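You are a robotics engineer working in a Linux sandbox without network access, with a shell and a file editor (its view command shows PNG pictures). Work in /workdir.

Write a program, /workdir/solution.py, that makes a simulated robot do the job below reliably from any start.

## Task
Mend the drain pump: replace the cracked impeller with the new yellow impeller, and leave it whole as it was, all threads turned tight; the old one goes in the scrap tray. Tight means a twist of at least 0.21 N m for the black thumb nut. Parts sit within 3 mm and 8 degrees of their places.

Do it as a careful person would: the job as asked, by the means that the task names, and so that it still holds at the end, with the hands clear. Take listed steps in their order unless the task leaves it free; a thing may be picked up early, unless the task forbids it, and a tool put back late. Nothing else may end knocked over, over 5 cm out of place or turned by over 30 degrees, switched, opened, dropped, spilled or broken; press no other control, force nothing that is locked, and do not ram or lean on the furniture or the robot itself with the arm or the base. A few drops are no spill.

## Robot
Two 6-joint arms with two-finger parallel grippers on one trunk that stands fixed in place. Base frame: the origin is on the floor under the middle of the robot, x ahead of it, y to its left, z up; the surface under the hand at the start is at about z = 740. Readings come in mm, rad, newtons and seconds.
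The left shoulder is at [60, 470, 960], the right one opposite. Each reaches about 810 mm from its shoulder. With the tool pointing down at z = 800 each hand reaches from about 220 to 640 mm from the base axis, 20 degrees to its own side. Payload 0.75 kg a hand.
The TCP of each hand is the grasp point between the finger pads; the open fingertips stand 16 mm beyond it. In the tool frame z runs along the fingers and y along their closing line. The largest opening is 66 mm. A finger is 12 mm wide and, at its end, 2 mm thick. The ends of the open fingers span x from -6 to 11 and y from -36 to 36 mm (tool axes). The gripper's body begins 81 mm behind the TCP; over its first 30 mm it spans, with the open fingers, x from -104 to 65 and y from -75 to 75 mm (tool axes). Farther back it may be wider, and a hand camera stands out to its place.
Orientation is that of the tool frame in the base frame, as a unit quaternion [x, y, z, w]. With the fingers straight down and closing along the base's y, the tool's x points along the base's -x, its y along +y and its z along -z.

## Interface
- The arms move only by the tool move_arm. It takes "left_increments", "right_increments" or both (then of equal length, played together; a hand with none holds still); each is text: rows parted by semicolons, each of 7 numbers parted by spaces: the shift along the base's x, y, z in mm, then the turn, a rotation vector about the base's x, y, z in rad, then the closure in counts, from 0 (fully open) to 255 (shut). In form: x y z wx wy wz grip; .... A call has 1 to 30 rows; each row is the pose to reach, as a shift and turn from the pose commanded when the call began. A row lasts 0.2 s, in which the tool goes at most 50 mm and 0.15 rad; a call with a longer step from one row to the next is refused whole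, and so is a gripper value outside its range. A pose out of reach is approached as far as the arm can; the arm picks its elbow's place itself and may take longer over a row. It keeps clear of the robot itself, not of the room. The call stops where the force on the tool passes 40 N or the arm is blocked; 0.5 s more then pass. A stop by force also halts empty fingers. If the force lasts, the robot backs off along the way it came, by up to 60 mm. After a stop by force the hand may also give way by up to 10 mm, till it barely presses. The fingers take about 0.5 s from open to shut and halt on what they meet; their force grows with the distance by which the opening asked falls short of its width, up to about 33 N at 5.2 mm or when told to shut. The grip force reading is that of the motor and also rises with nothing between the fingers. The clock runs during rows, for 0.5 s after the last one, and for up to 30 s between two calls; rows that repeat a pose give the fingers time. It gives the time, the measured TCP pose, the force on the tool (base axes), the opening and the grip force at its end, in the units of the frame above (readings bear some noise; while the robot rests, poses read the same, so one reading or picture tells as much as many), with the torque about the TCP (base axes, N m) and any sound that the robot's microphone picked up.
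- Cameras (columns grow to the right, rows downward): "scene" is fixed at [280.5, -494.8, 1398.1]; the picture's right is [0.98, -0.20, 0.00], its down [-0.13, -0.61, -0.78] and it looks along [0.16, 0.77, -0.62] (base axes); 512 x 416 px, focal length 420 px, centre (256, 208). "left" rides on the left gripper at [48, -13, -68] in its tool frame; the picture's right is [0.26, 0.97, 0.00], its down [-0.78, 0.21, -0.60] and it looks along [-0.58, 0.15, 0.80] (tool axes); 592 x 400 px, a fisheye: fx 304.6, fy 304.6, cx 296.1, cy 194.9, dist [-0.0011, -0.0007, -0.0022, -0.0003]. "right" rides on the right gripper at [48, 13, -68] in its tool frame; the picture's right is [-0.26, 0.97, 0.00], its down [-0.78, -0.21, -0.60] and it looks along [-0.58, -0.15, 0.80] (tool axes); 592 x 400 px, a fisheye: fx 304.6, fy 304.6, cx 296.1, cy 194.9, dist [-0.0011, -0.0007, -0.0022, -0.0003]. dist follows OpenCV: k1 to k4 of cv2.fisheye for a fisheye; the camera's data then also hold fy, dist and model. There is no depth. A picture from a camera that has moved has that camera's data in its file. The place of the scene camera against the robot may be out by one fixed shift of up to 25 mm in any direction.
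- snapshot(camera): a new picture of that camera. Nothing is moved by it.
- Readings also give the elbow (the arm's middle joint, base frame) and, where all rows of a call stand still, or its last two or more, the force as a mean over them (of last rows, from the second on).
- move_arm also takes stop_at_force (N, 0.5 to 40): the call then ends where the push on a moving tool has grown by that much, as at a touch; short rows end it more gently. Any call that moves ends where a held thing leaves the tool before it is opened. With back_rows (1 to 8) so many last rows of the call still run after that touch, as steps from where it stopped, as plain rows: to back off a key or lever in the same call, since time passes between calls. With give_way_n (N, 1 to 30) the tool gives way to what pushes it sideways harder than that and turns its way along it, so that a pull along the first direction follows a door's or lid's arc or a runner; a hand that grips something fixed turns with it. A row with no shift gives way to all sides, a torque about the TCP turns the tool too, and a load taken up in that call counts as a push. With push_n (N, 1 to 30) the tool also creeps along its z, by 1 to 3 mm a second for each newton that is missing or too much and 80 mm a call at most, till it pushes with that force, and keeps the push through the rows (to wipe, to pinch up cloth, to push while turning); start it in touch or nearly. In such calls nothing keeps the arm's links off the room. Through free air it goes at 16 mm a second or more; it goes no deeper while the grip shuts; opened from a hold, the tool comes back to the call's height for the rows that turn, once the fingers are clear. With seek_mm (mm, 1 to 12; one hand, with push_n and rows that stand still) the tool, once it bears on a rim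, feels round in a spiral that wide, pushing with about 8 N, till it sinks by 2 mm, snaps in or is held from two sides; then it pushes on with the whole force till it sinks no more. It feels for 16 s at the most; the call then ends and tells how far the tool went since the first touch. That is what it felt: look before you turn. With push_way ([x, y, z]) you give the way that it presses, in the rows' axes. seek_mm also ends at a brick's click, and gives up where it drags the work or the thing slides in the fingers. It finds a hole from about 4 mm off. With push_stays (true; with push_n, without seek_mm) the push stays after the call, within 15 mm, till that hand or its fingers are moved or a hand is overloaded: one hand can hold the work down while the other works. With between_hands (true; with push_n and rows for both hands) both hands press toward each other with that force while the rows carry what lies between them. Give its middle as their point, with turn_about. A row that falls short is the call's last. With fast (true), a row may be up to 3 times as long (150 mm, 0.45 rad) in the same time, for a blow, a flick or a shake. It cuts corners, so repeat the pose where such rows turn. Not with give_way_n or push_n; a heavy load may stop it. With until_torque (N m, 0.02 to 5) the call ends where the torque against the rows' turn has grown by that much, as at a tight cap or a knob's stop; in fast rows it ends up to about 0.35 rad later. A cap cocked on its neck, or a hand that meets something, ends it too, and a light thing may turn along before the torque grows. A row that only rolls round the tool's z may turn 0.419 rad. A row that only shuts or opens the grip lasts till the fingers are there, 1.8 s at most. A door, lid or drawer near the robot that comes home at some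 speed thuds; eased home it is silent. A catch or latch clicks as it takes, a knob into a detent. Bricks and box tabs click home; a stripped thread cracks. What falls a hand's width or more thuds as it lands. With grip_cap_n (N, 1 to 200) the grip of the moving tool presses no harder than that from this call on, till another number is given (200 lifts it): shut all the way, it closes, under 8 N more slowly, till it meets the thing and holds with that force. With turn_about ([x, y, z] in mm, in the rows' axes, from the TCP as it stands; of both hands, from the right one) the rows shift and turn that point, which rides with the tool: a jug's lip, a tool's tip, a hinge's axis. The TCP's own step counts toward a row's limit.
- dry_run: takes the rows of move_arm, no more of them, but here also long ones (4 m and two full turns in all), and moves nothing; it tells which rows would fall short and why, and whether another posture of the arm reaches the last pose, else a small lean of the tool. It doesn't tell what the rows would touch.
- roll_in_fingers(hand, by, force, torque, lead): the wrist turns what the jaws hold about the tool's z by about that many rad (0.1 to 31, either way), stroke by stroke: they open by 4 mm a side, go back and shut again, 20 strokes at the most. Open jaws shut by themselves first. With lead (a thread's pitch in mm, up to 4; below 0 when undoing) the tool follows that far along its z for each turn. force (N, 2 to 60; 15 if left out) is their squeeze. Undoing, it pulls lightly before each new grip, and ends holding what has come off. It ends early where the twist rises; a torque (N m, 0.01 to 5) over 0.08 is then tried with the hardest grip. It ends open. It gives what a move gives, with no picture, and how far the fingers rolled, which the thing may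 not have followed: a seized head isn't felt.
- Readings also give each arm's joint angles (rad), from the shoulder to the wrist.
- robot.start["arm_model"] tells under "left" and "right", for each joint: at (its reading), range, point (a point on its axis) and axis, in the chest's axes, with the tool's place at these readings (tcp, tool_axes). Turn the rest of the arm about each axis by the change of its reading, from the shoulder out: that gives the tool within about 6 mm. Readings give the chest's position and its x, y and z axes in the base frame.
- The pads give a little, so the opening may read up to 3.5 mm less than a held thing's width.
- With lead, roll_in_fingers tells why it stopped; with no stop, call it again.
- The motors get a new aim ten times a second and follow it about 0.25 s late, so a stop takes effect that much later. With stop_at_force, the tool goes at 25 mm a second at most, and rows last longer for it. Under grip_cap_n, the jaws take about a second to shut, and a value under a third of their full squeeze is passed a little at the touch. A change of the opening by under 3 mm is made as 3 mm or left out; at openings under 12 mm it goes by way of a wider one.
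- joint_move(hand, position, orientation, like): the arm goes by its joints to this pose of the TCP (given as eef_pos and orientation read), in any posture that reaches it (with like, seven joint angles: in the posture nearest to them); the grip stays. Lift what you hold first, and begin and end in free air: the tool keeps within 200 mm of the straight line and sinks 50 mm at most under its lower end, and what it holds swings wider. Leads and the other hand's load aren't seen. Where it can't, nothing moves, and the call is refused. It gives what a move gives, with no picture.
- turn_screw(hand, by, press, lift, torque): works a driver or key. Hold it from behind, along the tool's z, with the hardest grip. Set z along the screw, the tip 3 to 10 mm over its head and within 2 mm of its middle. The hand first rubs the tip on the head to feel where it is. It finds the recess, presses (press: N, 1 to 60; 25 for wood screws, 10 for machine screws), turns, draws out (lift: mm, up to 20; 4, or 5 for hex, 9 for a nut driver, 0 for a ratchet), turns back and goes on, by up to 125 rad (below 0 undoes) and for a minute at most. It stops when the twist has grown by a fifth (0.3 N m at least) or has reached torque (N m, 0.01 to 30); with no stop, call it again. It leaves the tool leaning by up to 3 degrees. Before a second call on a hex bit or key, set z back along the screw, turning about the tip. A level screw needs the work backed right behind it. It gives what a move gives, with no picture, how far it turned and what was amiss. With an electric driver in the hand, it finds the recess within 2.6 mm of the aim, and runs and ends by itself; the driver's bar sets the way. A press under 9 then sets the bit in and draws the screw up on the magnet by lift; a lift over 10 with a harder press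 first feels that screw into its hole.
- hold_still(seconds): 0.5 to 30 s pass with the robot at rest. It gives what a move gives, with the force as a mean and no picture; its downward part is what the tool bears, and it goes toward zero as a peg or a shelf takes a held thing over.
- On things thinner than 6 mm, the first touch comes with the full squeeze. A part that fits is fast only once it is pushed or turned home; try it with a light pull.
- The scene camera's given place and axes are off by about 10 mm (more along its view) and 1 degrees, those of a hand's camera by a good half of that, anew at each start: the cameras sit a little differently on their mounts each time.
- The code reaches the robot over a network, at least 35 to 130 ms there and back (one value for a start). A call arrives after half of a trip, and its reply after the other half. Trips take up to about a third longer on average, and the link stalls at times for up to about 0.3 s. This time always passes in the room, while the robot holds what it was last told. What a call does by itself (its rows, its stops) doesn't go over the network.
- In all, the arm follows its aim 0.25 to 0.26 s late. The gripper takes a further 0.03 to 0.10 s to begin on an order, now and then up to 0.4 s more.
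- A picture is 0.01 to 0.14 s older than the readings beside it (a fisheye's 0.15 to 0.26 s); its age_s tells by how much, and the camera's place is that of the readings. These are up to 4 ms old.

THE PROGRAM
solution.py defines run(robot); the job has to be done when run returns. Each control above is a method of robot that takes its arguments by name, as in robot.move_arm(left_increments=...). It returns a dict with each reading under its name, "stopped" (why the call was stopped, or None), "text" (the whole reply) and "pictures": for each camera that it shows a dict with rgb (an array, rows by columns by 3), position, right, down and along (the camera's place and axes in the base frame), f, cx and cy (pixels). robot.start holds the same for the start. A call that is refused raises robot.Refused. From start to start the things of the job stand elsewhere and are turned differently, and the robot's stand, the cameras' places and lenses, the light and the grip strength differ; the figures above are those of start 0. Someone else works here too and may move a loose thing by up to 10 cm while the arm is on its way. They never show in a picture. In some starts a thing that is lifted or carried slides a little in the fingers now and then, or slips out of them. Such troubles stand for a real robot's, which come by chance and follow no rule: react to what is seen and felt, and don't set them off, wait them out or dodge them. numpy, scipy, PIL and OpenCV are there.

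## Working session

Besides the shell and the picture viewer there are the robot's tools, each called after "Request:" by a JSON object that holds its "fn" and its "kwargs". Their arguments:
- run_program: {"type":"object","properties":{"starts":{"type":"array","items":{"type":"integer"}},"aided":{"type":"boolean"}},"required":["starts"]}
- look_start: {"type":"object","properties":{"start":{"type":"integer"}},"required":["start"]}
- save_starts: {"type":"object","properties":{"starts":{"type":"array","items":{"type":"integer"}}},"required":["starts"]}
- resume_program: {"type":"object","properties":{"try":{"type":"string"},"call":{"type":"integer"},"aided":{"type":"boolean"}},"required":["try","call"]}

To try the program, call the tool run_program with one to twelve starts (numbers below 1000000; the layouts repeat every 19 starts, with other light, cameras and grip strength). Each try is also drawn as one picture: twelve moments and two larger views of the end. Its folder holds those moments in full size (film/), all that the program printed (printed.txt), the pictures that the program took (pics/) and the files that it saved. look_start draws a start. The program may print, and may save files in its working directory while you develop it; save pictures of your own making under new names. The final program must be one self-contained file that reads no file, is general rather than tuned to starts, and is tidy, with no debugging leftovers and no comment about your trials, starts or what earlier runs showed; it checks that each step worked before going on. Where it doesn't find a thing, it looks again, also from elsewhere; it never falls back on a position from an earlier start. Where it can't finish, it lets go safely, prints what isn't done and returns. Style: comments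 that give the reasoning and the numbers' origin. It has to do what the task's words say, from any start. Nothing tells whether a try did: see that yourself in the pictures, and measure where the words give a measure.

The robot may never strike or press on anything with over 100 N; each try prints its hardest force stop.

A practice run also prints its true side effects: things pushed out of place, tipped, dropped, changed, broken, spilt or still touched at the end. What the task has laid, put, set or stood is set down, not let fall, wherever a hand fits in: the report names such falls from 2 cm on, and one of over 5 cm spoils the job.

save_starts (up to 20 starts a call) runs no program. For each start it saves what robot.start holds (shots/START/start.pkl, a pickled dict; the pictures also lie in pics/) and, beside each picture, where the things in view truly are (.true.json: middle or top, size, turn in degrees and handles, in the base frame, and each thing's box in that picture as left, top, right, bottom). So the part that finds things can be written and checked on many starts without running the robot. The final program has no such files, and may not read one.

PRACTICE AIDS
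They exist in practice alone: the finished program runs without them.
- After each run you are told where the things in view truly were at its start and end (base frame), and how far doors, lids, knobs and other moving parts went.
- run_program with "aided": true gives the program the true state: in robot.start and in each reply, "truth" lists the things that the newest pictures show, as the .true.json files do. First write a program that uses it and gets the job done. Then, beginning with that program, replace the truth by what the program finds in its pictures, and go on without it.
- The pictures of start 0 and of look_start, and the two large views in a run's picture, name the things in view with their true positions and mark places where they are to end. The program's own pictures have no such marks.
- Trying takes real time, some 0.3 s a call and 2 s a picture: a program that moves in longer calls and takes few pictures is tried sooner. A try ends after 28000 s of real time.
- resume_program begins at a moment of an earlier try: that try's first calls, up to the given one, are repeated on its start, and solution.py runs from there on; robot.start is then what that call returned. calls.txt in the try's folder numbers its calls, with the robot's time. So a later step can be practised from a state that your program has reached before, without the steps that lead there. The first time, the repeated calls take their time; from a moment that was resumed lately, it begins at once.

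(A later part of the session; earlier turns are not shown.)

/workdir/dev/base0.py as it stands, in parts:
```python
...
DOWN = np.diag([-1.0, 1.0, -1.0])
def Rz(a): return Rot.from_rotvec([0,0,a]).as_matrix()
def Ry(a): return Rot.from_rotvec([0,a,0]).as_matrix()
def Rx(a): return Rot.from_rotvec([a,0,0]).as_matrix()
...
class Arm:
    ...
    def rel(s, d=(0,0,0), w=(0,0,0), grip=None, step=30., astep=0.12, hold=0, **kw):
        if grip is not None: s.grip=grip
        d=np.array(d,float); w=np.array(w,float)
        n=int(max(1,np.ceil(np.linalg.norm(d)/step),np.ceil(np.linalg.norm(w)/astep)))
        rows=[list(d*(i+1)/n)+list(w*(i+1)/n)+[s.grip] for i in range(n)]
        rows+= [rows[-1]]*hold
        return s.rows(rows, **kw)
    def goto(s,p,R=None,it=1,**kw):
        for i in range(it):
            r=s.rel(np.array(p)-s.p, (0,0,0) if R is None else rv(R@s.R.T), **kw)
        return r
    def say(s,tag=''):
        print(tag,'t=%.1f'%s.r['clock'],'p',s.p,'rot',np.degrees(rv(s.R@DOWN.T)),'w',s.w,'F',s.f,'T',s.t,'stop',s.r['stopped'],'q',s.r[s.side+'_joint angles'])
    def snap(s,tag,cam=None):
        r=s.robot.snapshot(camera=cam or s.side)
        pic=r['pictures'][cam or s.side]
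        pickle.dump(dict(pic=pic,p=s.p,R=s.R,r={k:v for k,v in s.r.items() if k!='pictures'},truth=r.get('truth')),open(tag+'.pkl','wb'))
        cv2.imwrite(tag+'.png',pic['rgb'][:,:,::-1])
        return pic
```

Request:
{"fn": "run_program", "kwargs": {"starts": [3], "aided": true}}

```text
start 3: the program ran to its end; ended at 27 s after 30 calls; force stops 0; side effects: drain housing is still touched; drain nut1 is still touched; picture: runs/003_start3/film.png
truly, at the start (base frame, mm): yellow impeller middle [355.0, 121.0, 754.0], turned 161.0 degrees; pump housing middle [506.0, 150.0, 846.0], turned -90.0 degrees; black thumb nut middle [478.0, 204.0, 856.0], turned -90.0 degrees; black thumb nut middle [478.0, 96.0, 856.0], turned -90.0 degrees; cracked impeller middle [490.0, 150.0, 836.0], turned -90.0 degrees; drain scrap top [402.0, -120.0, 744.0], turned 48.0 degrees; scrap tray middle [402.0, -120.0, 755.0], turned 48.0 degrees
truly, at the end (base frame, mm): yellow impeller middle [355.0, 121.0, 754.0], turned 161.0 degrees; pump housing middle [506.0, 150.0, 846.0], turned -90.0 degrees; black thumb nut middle [478.0, 204.0, 856.0], turned -90.0 degrees; black thumb nut middle [478.0, 96.0, 856.0], turned -90.0 degrees; drain scrap top [402.0, -120.0, 744.0], turned 48.0 degrees; scrap tray middle [402.0, -120.0, 755.0], turned 48.0 degrees; pump leaflet middle [761.0, 166.0, 873.0], turned -80.0 degrees
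] stop None q [0.66, 0.599, 0.0, 0.97, -0.002, 1.583, 0.658]
 t=5.9 p [471.6 150.  979.9] rot [-0.23 -0.11 -0.11] w 66.0 F [-10.2   7.4  -2.8] T [-0.03 -0.1  -0.06] stop None q [0.66, 0.611, 0.0, 0.934, 0.002, 1.595, 0.658]
 t=6.7 p [470.  149.4 980.6] rot [-0.11  0.11  0.34] w 66.0 F [-7.7  6.3 -2.5] T [-0.12 -0.07 -0.07] stop None q [0.663, 0.611, 0.0, 0.932, 0.002, 1.6, 0.67]
 t=7.8 p [460.4 149.8 912.9] rot [ 0.57  0.34 -0.11] w 66.0 F [ 8.4 -6.9 -0.6] T [-0.05  0.1  -0.07] stop None q [0.675, 0.613, 0.0, 1.155, -0.003, 1.388, 0.675]
 t=8.9 p [486.4 148.1 926.7] rot [-0.11 -0.57  0.  ] w 66.0 F [-9.2  5.8 -1. ] T [-0.08  0.01  0.06] stop None q [0.648, 0.674, 0.0, 0.998, -0.003, 1.459, 0.649]
 t=10.4 p [503.2 147.8 920.7] rot [-0.34 13.21  0.11] w 66.0 F [ 1.2 -0.3 -1. ] T [-0.03  0.02  0.02] stop None q [0.581, 1.065, 0.0, 0.298, 0.141, 1.965, 0.625]
 t=12.2 p [410.3 151.3 918.4] rot [  0.46 -16.8   -0.35] w 66.0 F [ 5.8 -5.9 -0.6] T [ 0.03  0.06 -0.01] stop None q [0.831, 0.34, 0.0, 1.618, -0.26, 1.005, 0.944]
 t=13.7 p [381.6 150.6 861.6] rot [ -0.82 -40.96   0.12] w 66.0 F [ 0.1 -1.2  2.2] T [ 0.09  0.   -0.01] stop None q [1.03, 0.34, 0.0, 2.009, -1.087, 0.679, 1.874]
 t=15.4 p [435.8 150.5 973. ] rot [  0.35 -17.38  -0.12] w 66.0 F [-5.9  5.  -2.4] T [ 0.02 -0.04  0.05] stop None q [0.792, 0.34, 0.0, 1.429, -0.239, 1.169, 0.862]
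 t=16.8 p [549.2 149.3 977.5] rot [ -0.12 -27.66   0.  ] w 66.0 F [-8.   6.8 -1.7] T [-0.06  0.02  0.06] stop None q [0.681, 0.564, 0.0, 1.098, -0.33, 1.114, 0.77]
 t=18.5 p [552.6  48.3 961. ] rot [  0.   -28.82  -0.12] w 66.0 F [-6.   6.7 -1.2] T [-0.14  0.02  0.  ] stop None q [0.817, 1.019, 0.0, 0.318, -0.361, 1.452, 0.792]
 t=20.9 p [359.8 119.7 979.7] rot [ 0.57 -0.46 -0.11] w 66.0 F [ 6.8 -6.1  1.2] T [-0.08 -0.1  -0.05] stop None q [0.867, 0.37, 0.0, 1.33, -0.014, 1.443, 0.867]
 t=22.6 p [352.5 122.6 831.8] rot [-0.8  -0.69  0.46] w 66.0 F [ 1.1 -0.4  3.2] T [ 0.06  0.   -0.05] stop None q [0.871, 0.508, 0.0, 1.632, 0.0, 0.984, 0.876]
 t=24.3 p [374.6 120.  811.1] rot [-0.35 27.77  0.  ] w 66.0 F [-4.9  5.1  7.3] T [-0.05 -0.79 -0.02] stop None q [0.707, 0.848, 0.0, 1.157, 0.314, 1.517, 0.63]
 t=25.6 p [374.6 119.8 811.2] rot [-0.46 28.13  0.  ] w 0.0 F [-4.   2.5  5.7] T [-0.01 -0.68  0.06] stop None q [0.707, 0.85, 0.0, 1.154, 0.318, 1.522, 0.628]
 t=26.7 p [374.6 119.8 811.2] rot [-0.58 28.13  0.  ] w 33.0 F [-3.6  2.6  6. ] T [ 0.01 -0.7   0.03] stop None q [0.705, 0.85, 0.0, 1.154, 0.319, 1.522, 0.628]
taken
```

```bash
cd /workdir/runs/003_start3; ls . pics film; head -c 5000 printed.txt; cat calls.txt | head -40; cat > /workdir/dev/mont.py <<'EOF'
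import sys
from PIL import Image, ImageDraw
out=sys.argv[1]; cols=int(sys.argv[2]); sc=float(sys.argv[3]); fs=sys.argv[4:]
ims=[Image.open(f).convert('RGB') for f in fs]
w=int(max(i.width for i in ims)*sc); h=int(max(i.height for i in ims)*sc)
W=Image.new('RGB',(w*cols,h*((len(ims)+cols-1)//cols)))
for k,i in enumerate(ims):
    i=i.resize((int(i.width*sc),int(i.height*sc)),Image.LANCZOS)
    ImageDraw.Draw(i).text((4,4),'/'.join(fs[k].split('/')[-2:]),fill=(255,0,255))
    W.paste(i,((k%cols)*w,(k//cols)*h))
W.save(out)
EOF
python3 /workdir/dev/mont.py /tmp/m.png 3 1 a{0..11}.png
```

```text
.:
a0.pkl
a0.png
a1.pkl
a1.png
a10.pkl
a10.png
a11.pkl
a11.png
a2.pkl
a2.png
a3.pkl
a3.png
a4.pkl
a4.png
a5.pkl
a5.png
a6.pkl
a6.png
a7.pkl
a7.png
a8.pkl
a8.png
a9.pkl
a9.png
calls.txt
film
film.png
pics
printed.txt
solution.py

film:
00_0s.png
01_0s.png
02_5s.png
03_5s.png
04_10s.png
05_10s.png
06_17s.png
07_17s.png
08_23s.png
09_23s.png
10_27s.png
11_27s.png

pics:
000_left.json
000_left.png
000_right.json
000_right.png
000_scene.json
000_scene.png
003_left.json
003_left.png
008_left.json
008_left.png
010_left.json
010_left.png
013_left.json
013_left.png
015_left.json
015_left.png
017_left.json
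017_left.png
021_left.json
021_left.png
023_left.json
023_left.png
027_left.json
027_left.png
029_left.json
029_left.png
031_left.json
031_left.png
033_left.json
033_left.png
034_left.json
034_left.png
/workdir/runs/003_start3 solution.py True
[{'name': 'yellow impeller', 'centre': [355.0, 121.0, 754.0], 'size': [41.0, 41.0, 29.0], 'yaw': 161.0, 'tilt': 0, 'foot_top_z': [740.0, 769.0]}, {'name': 'pump housing', 'centre': [506.0, 150.0, 846.0], 'size': [125.0, 90.0, 56.0], 'yaw': -90.0, 'tilt': 0, 'foot_top_z': [818.0, 874.0]}, {'name': 'black thumb nut', 'centre': [478.0, 204.0, 856.0], 'size': [28.0, 28.0, 17.0], 'yaw': -90.0, 'tilt': 0, 'foot_top_z': [848.0, 865.0]}, {'name': 'black thumb nut', 'centre': [478.0, 96.0, 856.0], 'size': [28.0, 28.0, 17.0], 'yaw': -90.0, 'tilt': 0, 'foot_top_z': [848.0, 865.0]}, {'name': 'cracked impeller', 'centre': [490.0, 150.0, 836.0], 'size': [41.0, 41.0, 29.0], 'yaw': -90.0, 'tilt': 0, 'foot_top_z': [822.0, 851.0]}, {'name': 'drain scrap', 'top': [402.0, -120.0, 744.0], 'size': [124.0, 104.0], 'yaw': 48.0}, {'name': 'scrap tray', 'centre': [402.0, -120.0, 755.0], 'size': [130.0, 110.0, 30.0], 'yaw': 48.0, 'tilt': 0, 'foot_top_z': [740.0, 770.0]}]
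R t=2.8 p [ 300.8 -348.3 1056. ] rot [ 0.8  -0.23 -0.23] w 66.0 F [4.6 2.3 1.3] T [-0.06 -0.09 -0.1 ] stop None q [0.461, -0.3, 0.0, 1.899, 0.01, 1.534, 0.463]
clock: 2.8
left_eef_pos: [320.2, 270.5, 1090.0]
left_orientation: [0.001, 1.0, 0.007, -0.008]
left_force: [2.1, -1.3, 1.0]
left_torque: [-0.05, 0.02, 0.0]
left_gripper_width: 66.0
left_grasp_force: 0.2
left_joint angles: [0.654, -0.087, 0.0, 1.573, 0.0, 1.677, 0.653]
left_elbow: [86.0, 450.0, 1264.0]
right_eef_pos: [300.8, -348.3, 1056.0]
right_orientation: [0.002, 1.0, 0.007, 0.002]
right_force: [4.6, 2.3, 1.3]
right_torque: [-0.06, -0.09, -0.1]
right_gripper_width: 66.0
right_grasp_force: 0.0
right_joint angles: [0.461, -0.3, 0.0, 1.899, 0.01, 1.534, 0.463]
right_elbow: [30.9, -483.9, 1264.0]
right joints allow a turn about the tool's z of: [2.618, -3.491]
chest position: [-0.0, 0.1, 960.1]
chest axes: [[1.0, 0.0, 0.0], [0.0, 1.0, 0.0], [0.0, 0.0, 1.0]]
dict_keys(['stopped', 'text', 'clock', 'left_eef_pos', 'left_orientation', 'left_force', 'left_torque', 'left_gripper_width', 'left_grasp_force', 'left_joint angles', 'left_elbow', 'right_eef_pos', 'right_orientation', 'right_force', 'right_torque', 'right_gripper_width', 'right_grasp_force', 'right_joint angles', 'right_elbow', "right joints allow a turn about the tool's z of", 'chest position', 'chest axes', 'truth', 'pictures']) dict_keys([])
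 t=5.0 p [467.9 153.6 975.2] rot [ 0.46  0.46 -0.11] w 66.0 F [-8.   7.6 -3.8] T [ 0.   -0.07 -0.01] stop None q [0.66, 0.599, 0.0, 0.97, -0.002, 1.583, 0.658]
 t=5.9 p [471.6 150.  979.9] rot [-0.23 -0.11 -0.11] w 66.0 F [-10.2   7.4  -2.8] T [-0.03 -0.1  -0.06] stop None q [0.66, 0.611, 0.0, 0.934, 0.002, 1.595, 0.658]
 t=6.7 p [470.  149.4 980.6] rot [-0.11  0.11  0.34] w 66.0 F [-7.7  6.3 -2.5] T [-0.12 -0.07 -0.07] stop None q [0.663, 0.611, 0.0, 0.932, 0.002, 1.6, 0.67]
 t=7.8 p [460.4 149.8 912.9] rot [ 0.57  0.34 -0.11] w 66.0 F [ 8.4 -6.9 -0.6] T [-0.05  0.1  -0.07] stop None q [0.675, 0.613, 0.0, 1.155, -0.003, 1.388, 0.675]
 t=8.9 p [486.4 148.1 926.7] rot [-0.11 -0.57  0.  ] w 66.0 F [-9.2  5.8 -1. ] T [-0.08  0.01  0.06] stop None q [0.648, 0.674, 0.0, 0.998, -0.003, 1.459, 0.649]
 t=10.4 p [503.2 147.8 920.7] rot [-0.34 13.21  0.11] w 66.0 F [ 1.2 -0.3 -1. ] T [-0.03  0.02  0.02] stop None q [0.581, 1.065, 0.0, 0.298, 0.141, 1.965, 0.625]
 t=12.2 p [410.3 151.3 918.4] rot [  0.46 -16.8   -0.35] w 66.0 F [ 5.8 -5.9 -0.6] T [ 0.03  0.06 -0.01] stop None q [0.831, 0.34, 0.0, 1.618, -0.26, 1.005, 0.944]
 t=13.7 p [381.6 150.6 861.6] rot [ -0.82 -40.96   0.12] w 66.0 F [ 0.1 -1.2  2.2] T [ 0.09  0.   -0.01] stop None q [1.03, 0.34, 0.0, 2.009, -1.087, 0.679, 1.874]
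 t=15.4 p [435.8 150.5 973. ] rot [  0.35 -17.38  -0.12] w 66.0 F [-5.9  5.  -2.4] T [ 0.02 -0.04  0.05] stop None q [0.792, 0.34, 0.0, 1.429, -0.239, 1.169, 0.862]
 t=16.8 p [549.2 149.3 977.5] rot [ -0.12 -27.66   0.  ] w 66.0 F [-8.   6.8 -1.7] T [-0.06  0.02  0.06] stop None q [0.681, 0.564, 0.0, 1.098, -0.33, 1.114, 0.77]
 t=18.5 p [552.6  48.3 961. ] rot [  0.   -28.82  -0.12] w 66.0 F [-6.   6.7 -1.2] T [-0.14  0.02  0.  ] stop None q [0.817, 1.019, 0.0, 0.318, -0.361, 1.452, 0.792]
 t=20.9 p [359.8 119.7 979.7] rot [ 0.57 -0.46 -0.11] w 66.0 F [ 6.8 -6.1  1.2] T [-0.08 -0.1  -0.05] stop None q [0.867, 0.37, 0.0, 1.33, -0.014, 1.443, 0.867]
 t=22.6 p [352.5 122.6 831.8] rot [-0.8  -0.69  0.46] w 66.0 F [ 1.1 -0.4  3.2] T [ 0.06  0.   -0.05] stop None q [0.871, 0.508, 0.0, 1.632, 0.0, 0.984, 0.876]
 t=24.3 p [374.6 120.  811.1] rot [-0.35 27.77  0.  ] w 66.0 F [-4.9  5.1  7.3] T [-0.05 -0.79 -0.02] stop None q [0.707, 0.848, 0.0, 1.157, 0.314, 1.517, 0.63]
 t=25.6 p [374.6 119.8 811.2] rot [-0.46 28.13  0.  ] w 0.0 F [-4.   2.5  5.7] T [-0.01 -0.68  0.06] stop None q [0.707, 0.85, 0.0, 1.154, 0.318, 1.522, 0.628]
 t=26.7 p [374.6 119.8 811.2] rot [-0.58 28.13  0.  ] w 33.0 F [-3.6  2.6  6. ] T [ 0.01 -0.7   0.03] stop None q [0.705, 0.85, 0.0, 1.154, 0.319, 1.522, 0.628]
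taken
1 2.8 s move_arm
2 5.0 s move_arm
3 5.1 s snapshot
4 5.9 s move_arm
5 6.7 s move_arm
6 7.8 s move_arm
7 7.9 s snapshot
8 8.9 s move_arm
9 9.1 s snapshot
10 10.4 s move_arm
11 10.5 s snapshot
12 12.2 s move_arm
13 12.3 s snapshot
14 13.7 s move_arm
15 13.8 s snapshot
16 15.4 s move_arm
17 16.8 s move_arm
18 16.9 s snapshot
19 18.5 s move_arm
20 18.6 s snapshot
21 20.9 s move_arm
22 22.6 s move_arm
23 22.7 s snapshot
24 24.3 s move_arm
25 24.4 s snapshot
26 25.6 s move_arm
27 25.7 s snapshot
28 26.7 s move_arm
29 26.8 s snapshot
30 26.9 s snapshot
```

View /tmp/m.png

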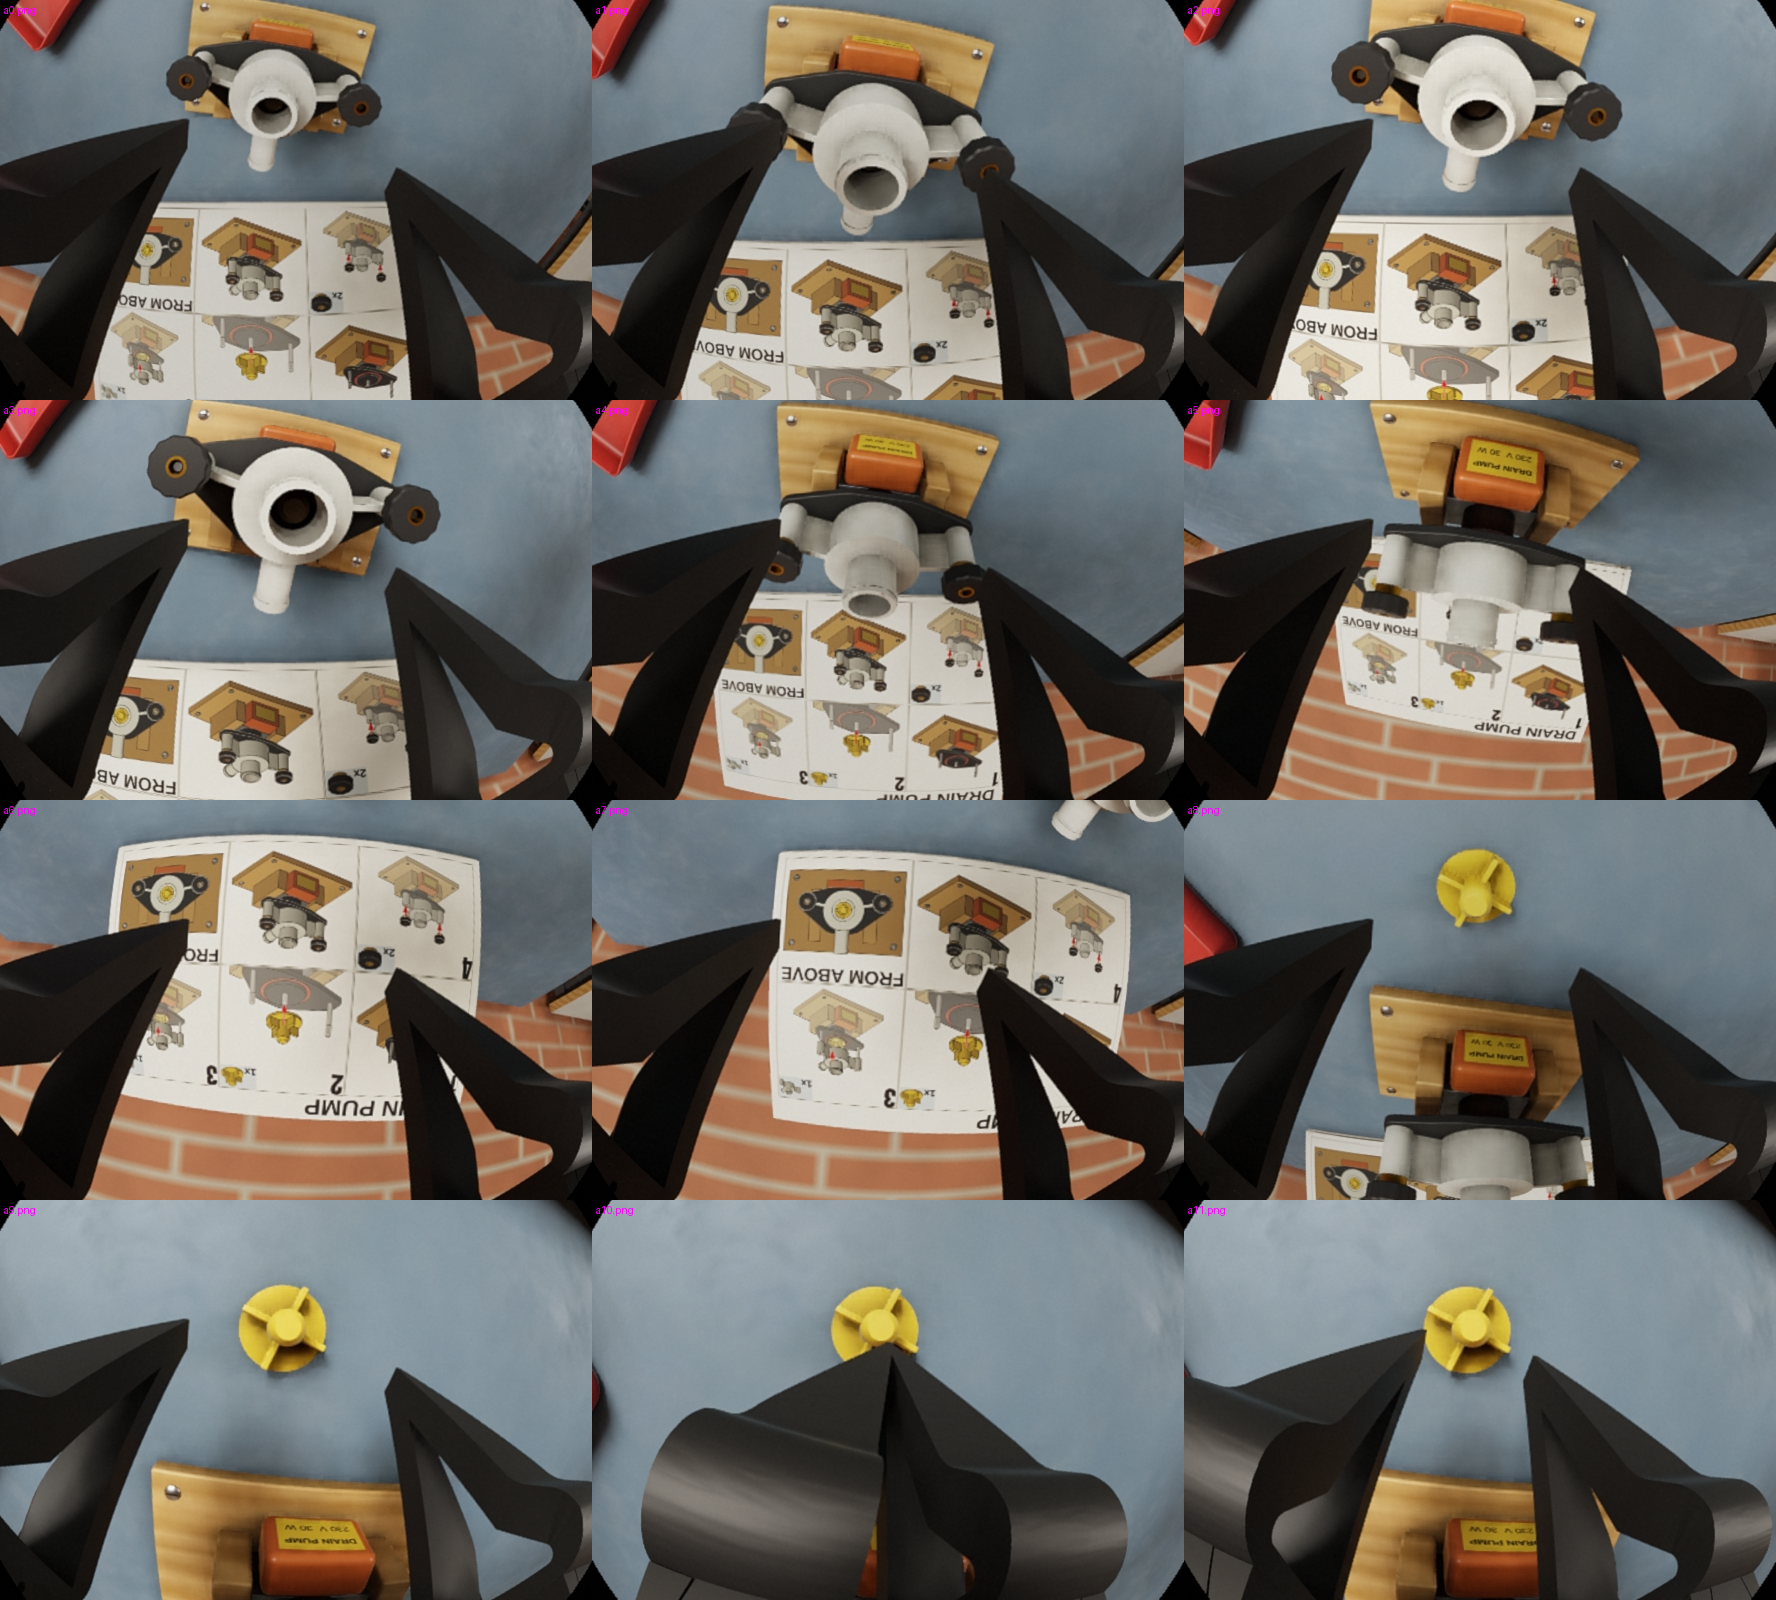

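View /workdir/runs/003_start3/film.png

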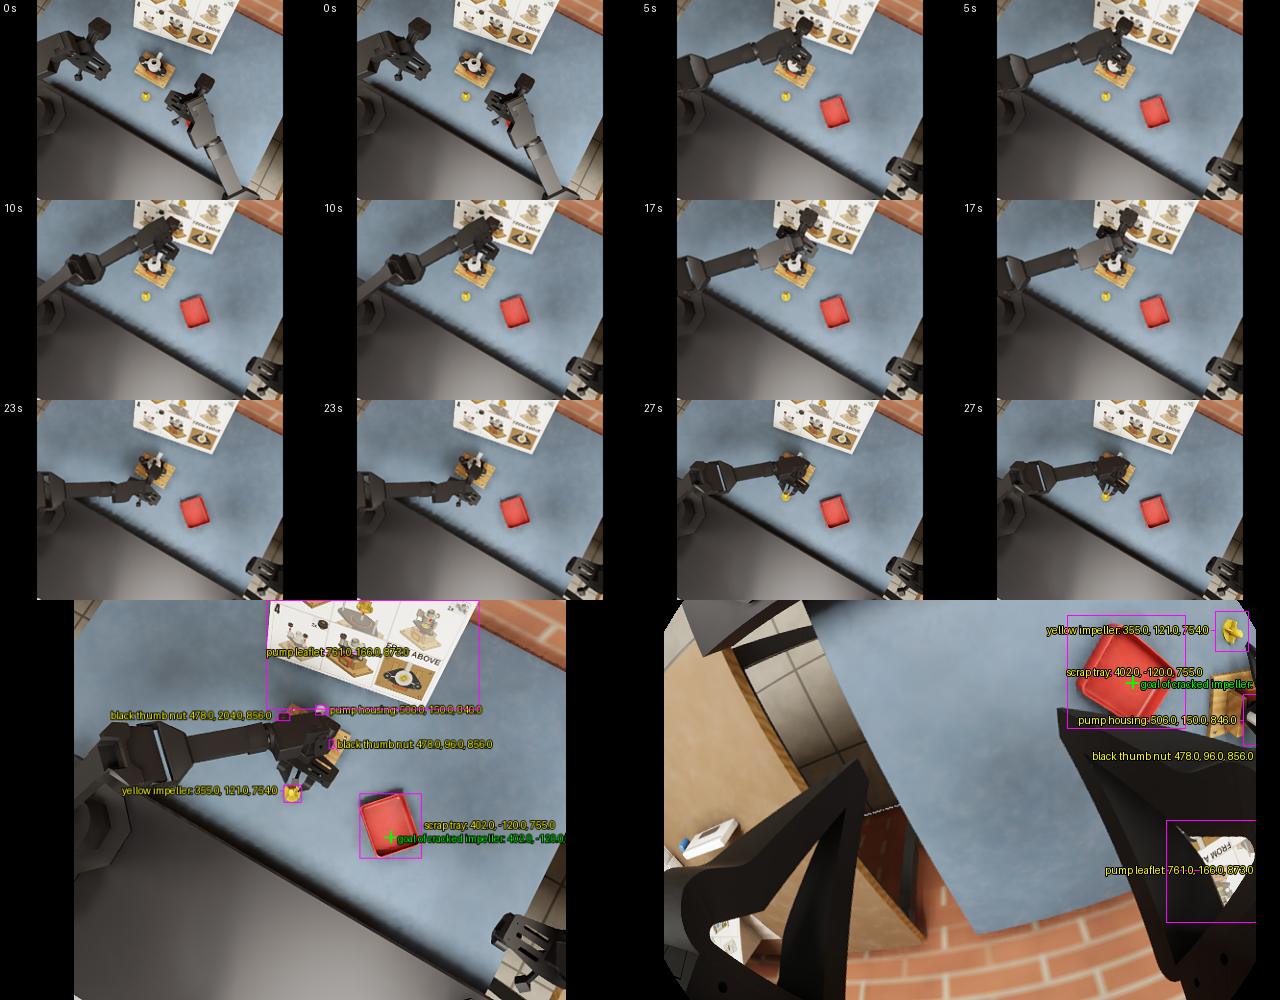

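```bash
cd /workdir/runs/003_start3; python3 -c "
from PIL import Image
W=Image.new('RGB',(1800,1400))
W.paste(Image.open('a5.png').crop((150,0,480,270)).resize((900,736),Image.BICUBIC),(0,0))
W.paste(Image.open('a3.png').crop((130,0,460,230)).resize((900,627),Image.BICUBIC),(900,0))
W.paste(Image.open('a6.png').crop((200,140,380,280)).resize((850,661),Image.BICUBIC).rotate(180),(0,738))
W.paste(Image.open('a7.png').crop((180,50,340,190)).resize((800,700),Image.BICUBIC).rotate(180),(900,700))
W.save('/tmp/m.png')
"
```

```text
(no output)
```

View /tmp/m.png

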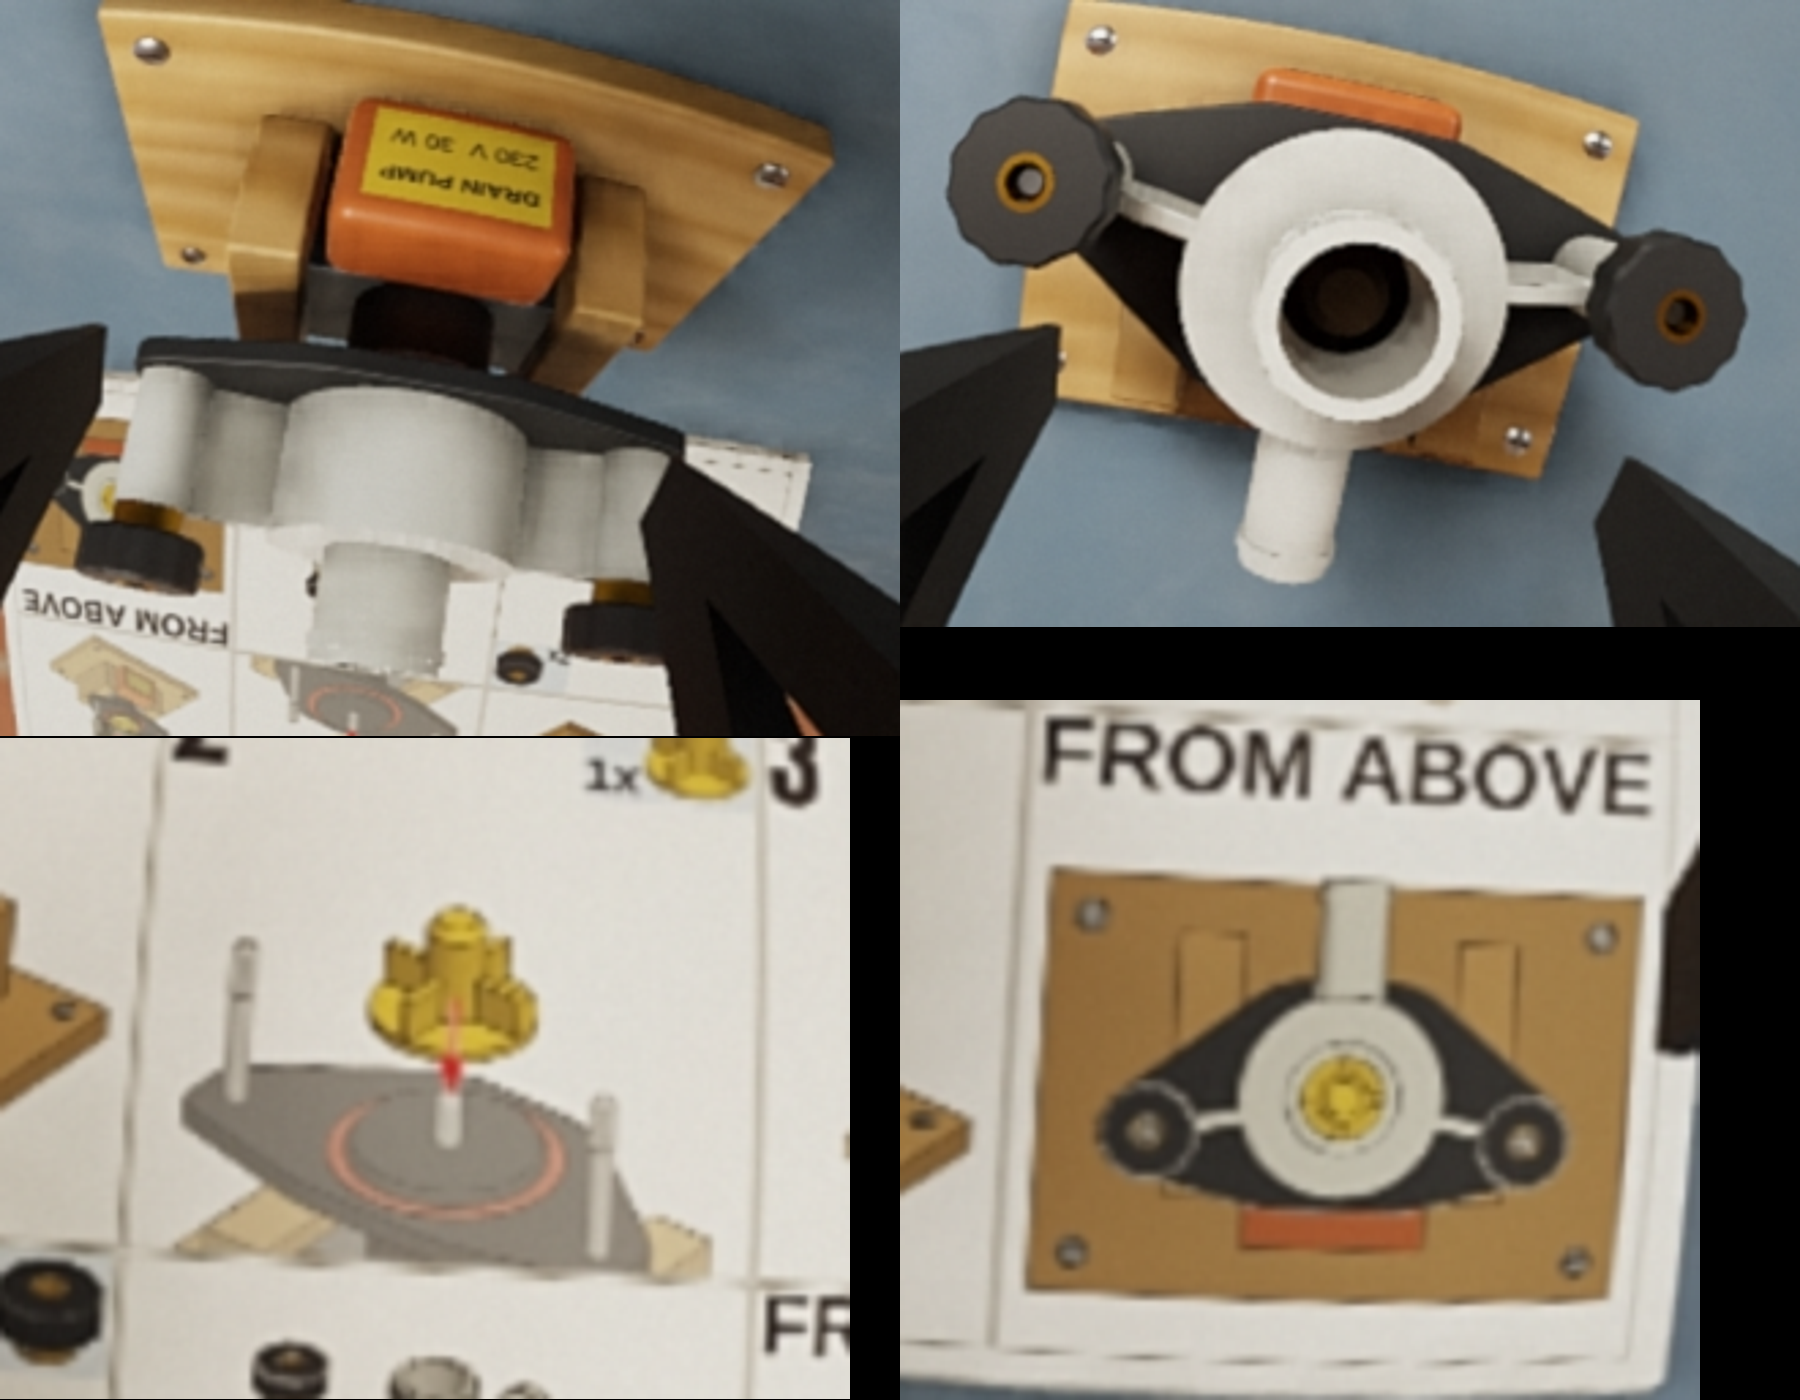

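```bash
cd /workdir; python3 dev/mont.py /tmp/m.png 4 0.8 shots/{1..16}/pics/000_left.png; python3 -c "
import pickle,numpy as np
from scipy.spatial.transform import Rotation as Rot
np.set_printoptions(precision=3,suppress=True,linewidth=200)
for i in range(19):
    d=pickle.load(open(f'shots/{i}/start.pkl','rb'))
    for s in ['left','right']:
        p=d['pictures'][s]; R=Rot.from_quat(d[s+'_orientation']).as_matrix()
        print(i,s,R.T@(p['position']-d[s+'_eef_pos']),R.T@p['right'],R.T@p['along'],p['f'],p['fy'],p['cx'],p['cy'],p['dist'])
" | head -12
```

```text
0 left [ 48.69  -12.256 -67.134] [ 0.257  0.966 -0.001] [-0.576  0.154  0.803] 304.6 304.6 296.1 194.9 [-0.001 -0.001 -0.002 -0.   ]
0 right [ 48.597  12.172 -68.5  ] [-0.255  0.967  0.001] [-0.576 -0.153  0.803] 304.6 304.6 296.1 194.9 [-0.001 -0.001 -0.002 -0.   ]
1 left [ 48.919 -12.023 -67.354] [ 0.256  0.967 -0.001] [-0.577  0.154  0.802] 304.6 304.6 296.1 194.9 [-0.001 -0.001 -0.002 -0.   ]
1 right [ 48.595  12.372 -68.505] [-0.256  0.967 -0.   ] [-0.577 -0.153  0.802] 304.6 304.6 296.1 194.9 [-0.001 -0.001 -0.002 -0.   ]
2 left [ 48.623 -11.721 -67.556] [0.256 0.967 0.001] [-0.577  0.152  0.802] 304.6 304.6 296.1 194.9 [-0.001 -0.001 -0.002 -0.   ]
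2 right [ 48.585  12.25  -68.545] [-0.257  0.966  0.   ] [-0.576 -0.154  0.803] 304.6 304.6 296.1 194.9 [-0.001 -0.001 -0.002 -0.   ]
3 left [ 48.857 -12.086 -67.276] [ 0.255  0.967 -0.001] [-0.576  0.153  0.803] 304.6 304.6 296.1 194.9 [-0.001 -0.001 -0.002 -0.   ]
3 right [ 48.861  12.212 -68.576] [-0.256  0.967 -0.   ] [-0.576 -0.152  0.803] 304.6 304.6 296.1 194.9 [-0.001 -0.001 -0.002 -0.   ]
4 left [ 48.531 -12.054 -67.341] [ 0.258  0.966 -0.001] [-0.577  0.155  0.802] 304.6 304.6 296.1 194.9 [-0.001 -0.001 -0.002 -0.   ]
4 right [ 48.833  12.312 -68.377] [-0.254  0.967 -0.002] [-0.577 -0.151  0.803] 304.6 304.6 296.1 194.9 [-0.001 -0.001 -0.002 -0.   ]
5 left [ 48.825 -11.377 -67.538] [0.256 0.967 0.001] [-0.577  0.152  0.802] 304.6 304.6 296.1 194.9 [-0.001 -0.001 -0.002 -0.   ]
5 right [ 48.725  12.012 -68.57 ] [-0.256  0.967 -0.001] [-0.577 -0.152  0.802] 304.6 304.6 296.1 194.9 [-0.001 -0.001 -0.002 -0.   ]
```

View /tmp/m.png

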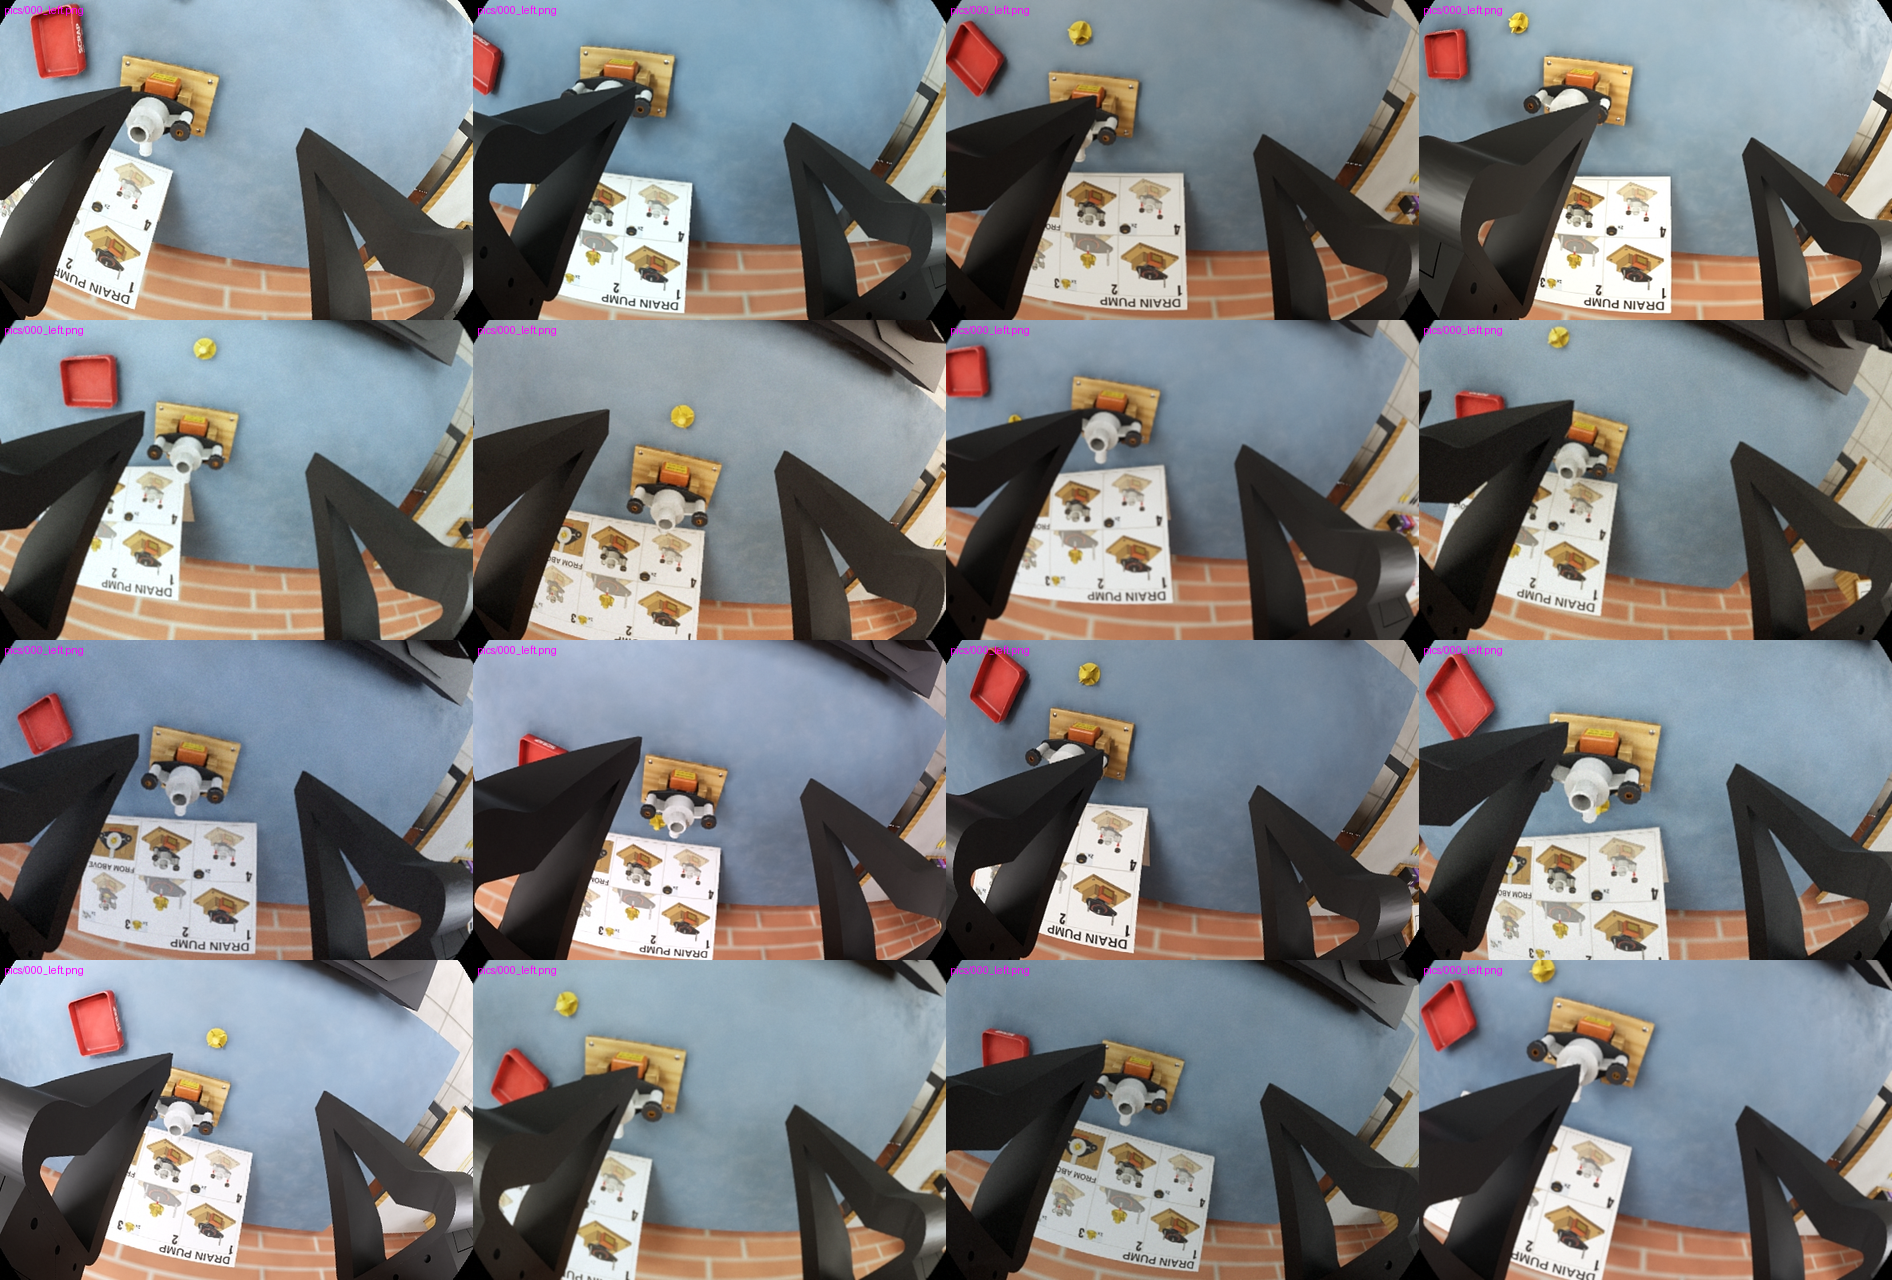

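```bash
cd /workdir; cat dev/base0.py > solution.py; cat >> solution.py <<'EOF'
def run(robot):
    T={t['name']:t for t in robot.start['truth']}
    P=np.array(T['pump housing']['centre'])-[16,0,0]; P[2]=0
    pickle.dump(dict(P=P,model=robot.start['arm_model']),open('info.pkl','wb'))
    L=Arm(robot,'left'); R=Arm(robot,'right')
    R.goto([300,-420,1000],DOWN)
    R.goto([330,-450,880],Ry(0.5)@DOWN)
    for g in (0,80,160,220,255):
        R.rel(grip=g); R.snap('r%03d'%g)
    R.rel(grip=0)
    L.goto([330,500,1000],DOWN)
    L.goto([330,520,880],Ry(0.5)@DOWN)
    for g in (0,80,160,220,255):
        L.rel(grip=g); L.snap('l%03d'%g)
    L.goto([330,500,1000],DOWN,grip=0)
    L.goto(P+[-20,30,960],DOWN)
    k=0
    L.goto(P+[-20,30,930],DOWN,it=2,hold=1); L.say(); L.snap('p%02d'%k); k+=1
    for a in (-0.7,-0.7,-0.7,2.8,0.7,0.7,-2.1):
        L.rel(w=-a*L.R[:,2],hold=1); L.say(); L.snap('p%02d'%k); k+=1
    for d,Rm in [([-12,54,905],DOWN),([-12,-54,905],DOWN),([-40,0,905],DOWN),([-60,0,930],Ry(-0.3)@DOWN),([-30,60,920],Rx(-0.4)@Rz(-0.8)@DOWN),([-60,-20,920],Rx(0.2)@Rz(0.8)@DOWN),([-60,40,1000],DOWN)]:
        L.goto(P+d,Rm,it=2,hold=1); L.say(); L.snap('p%02d'%k); k+=1
EOF
```

```text
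(no output)
```

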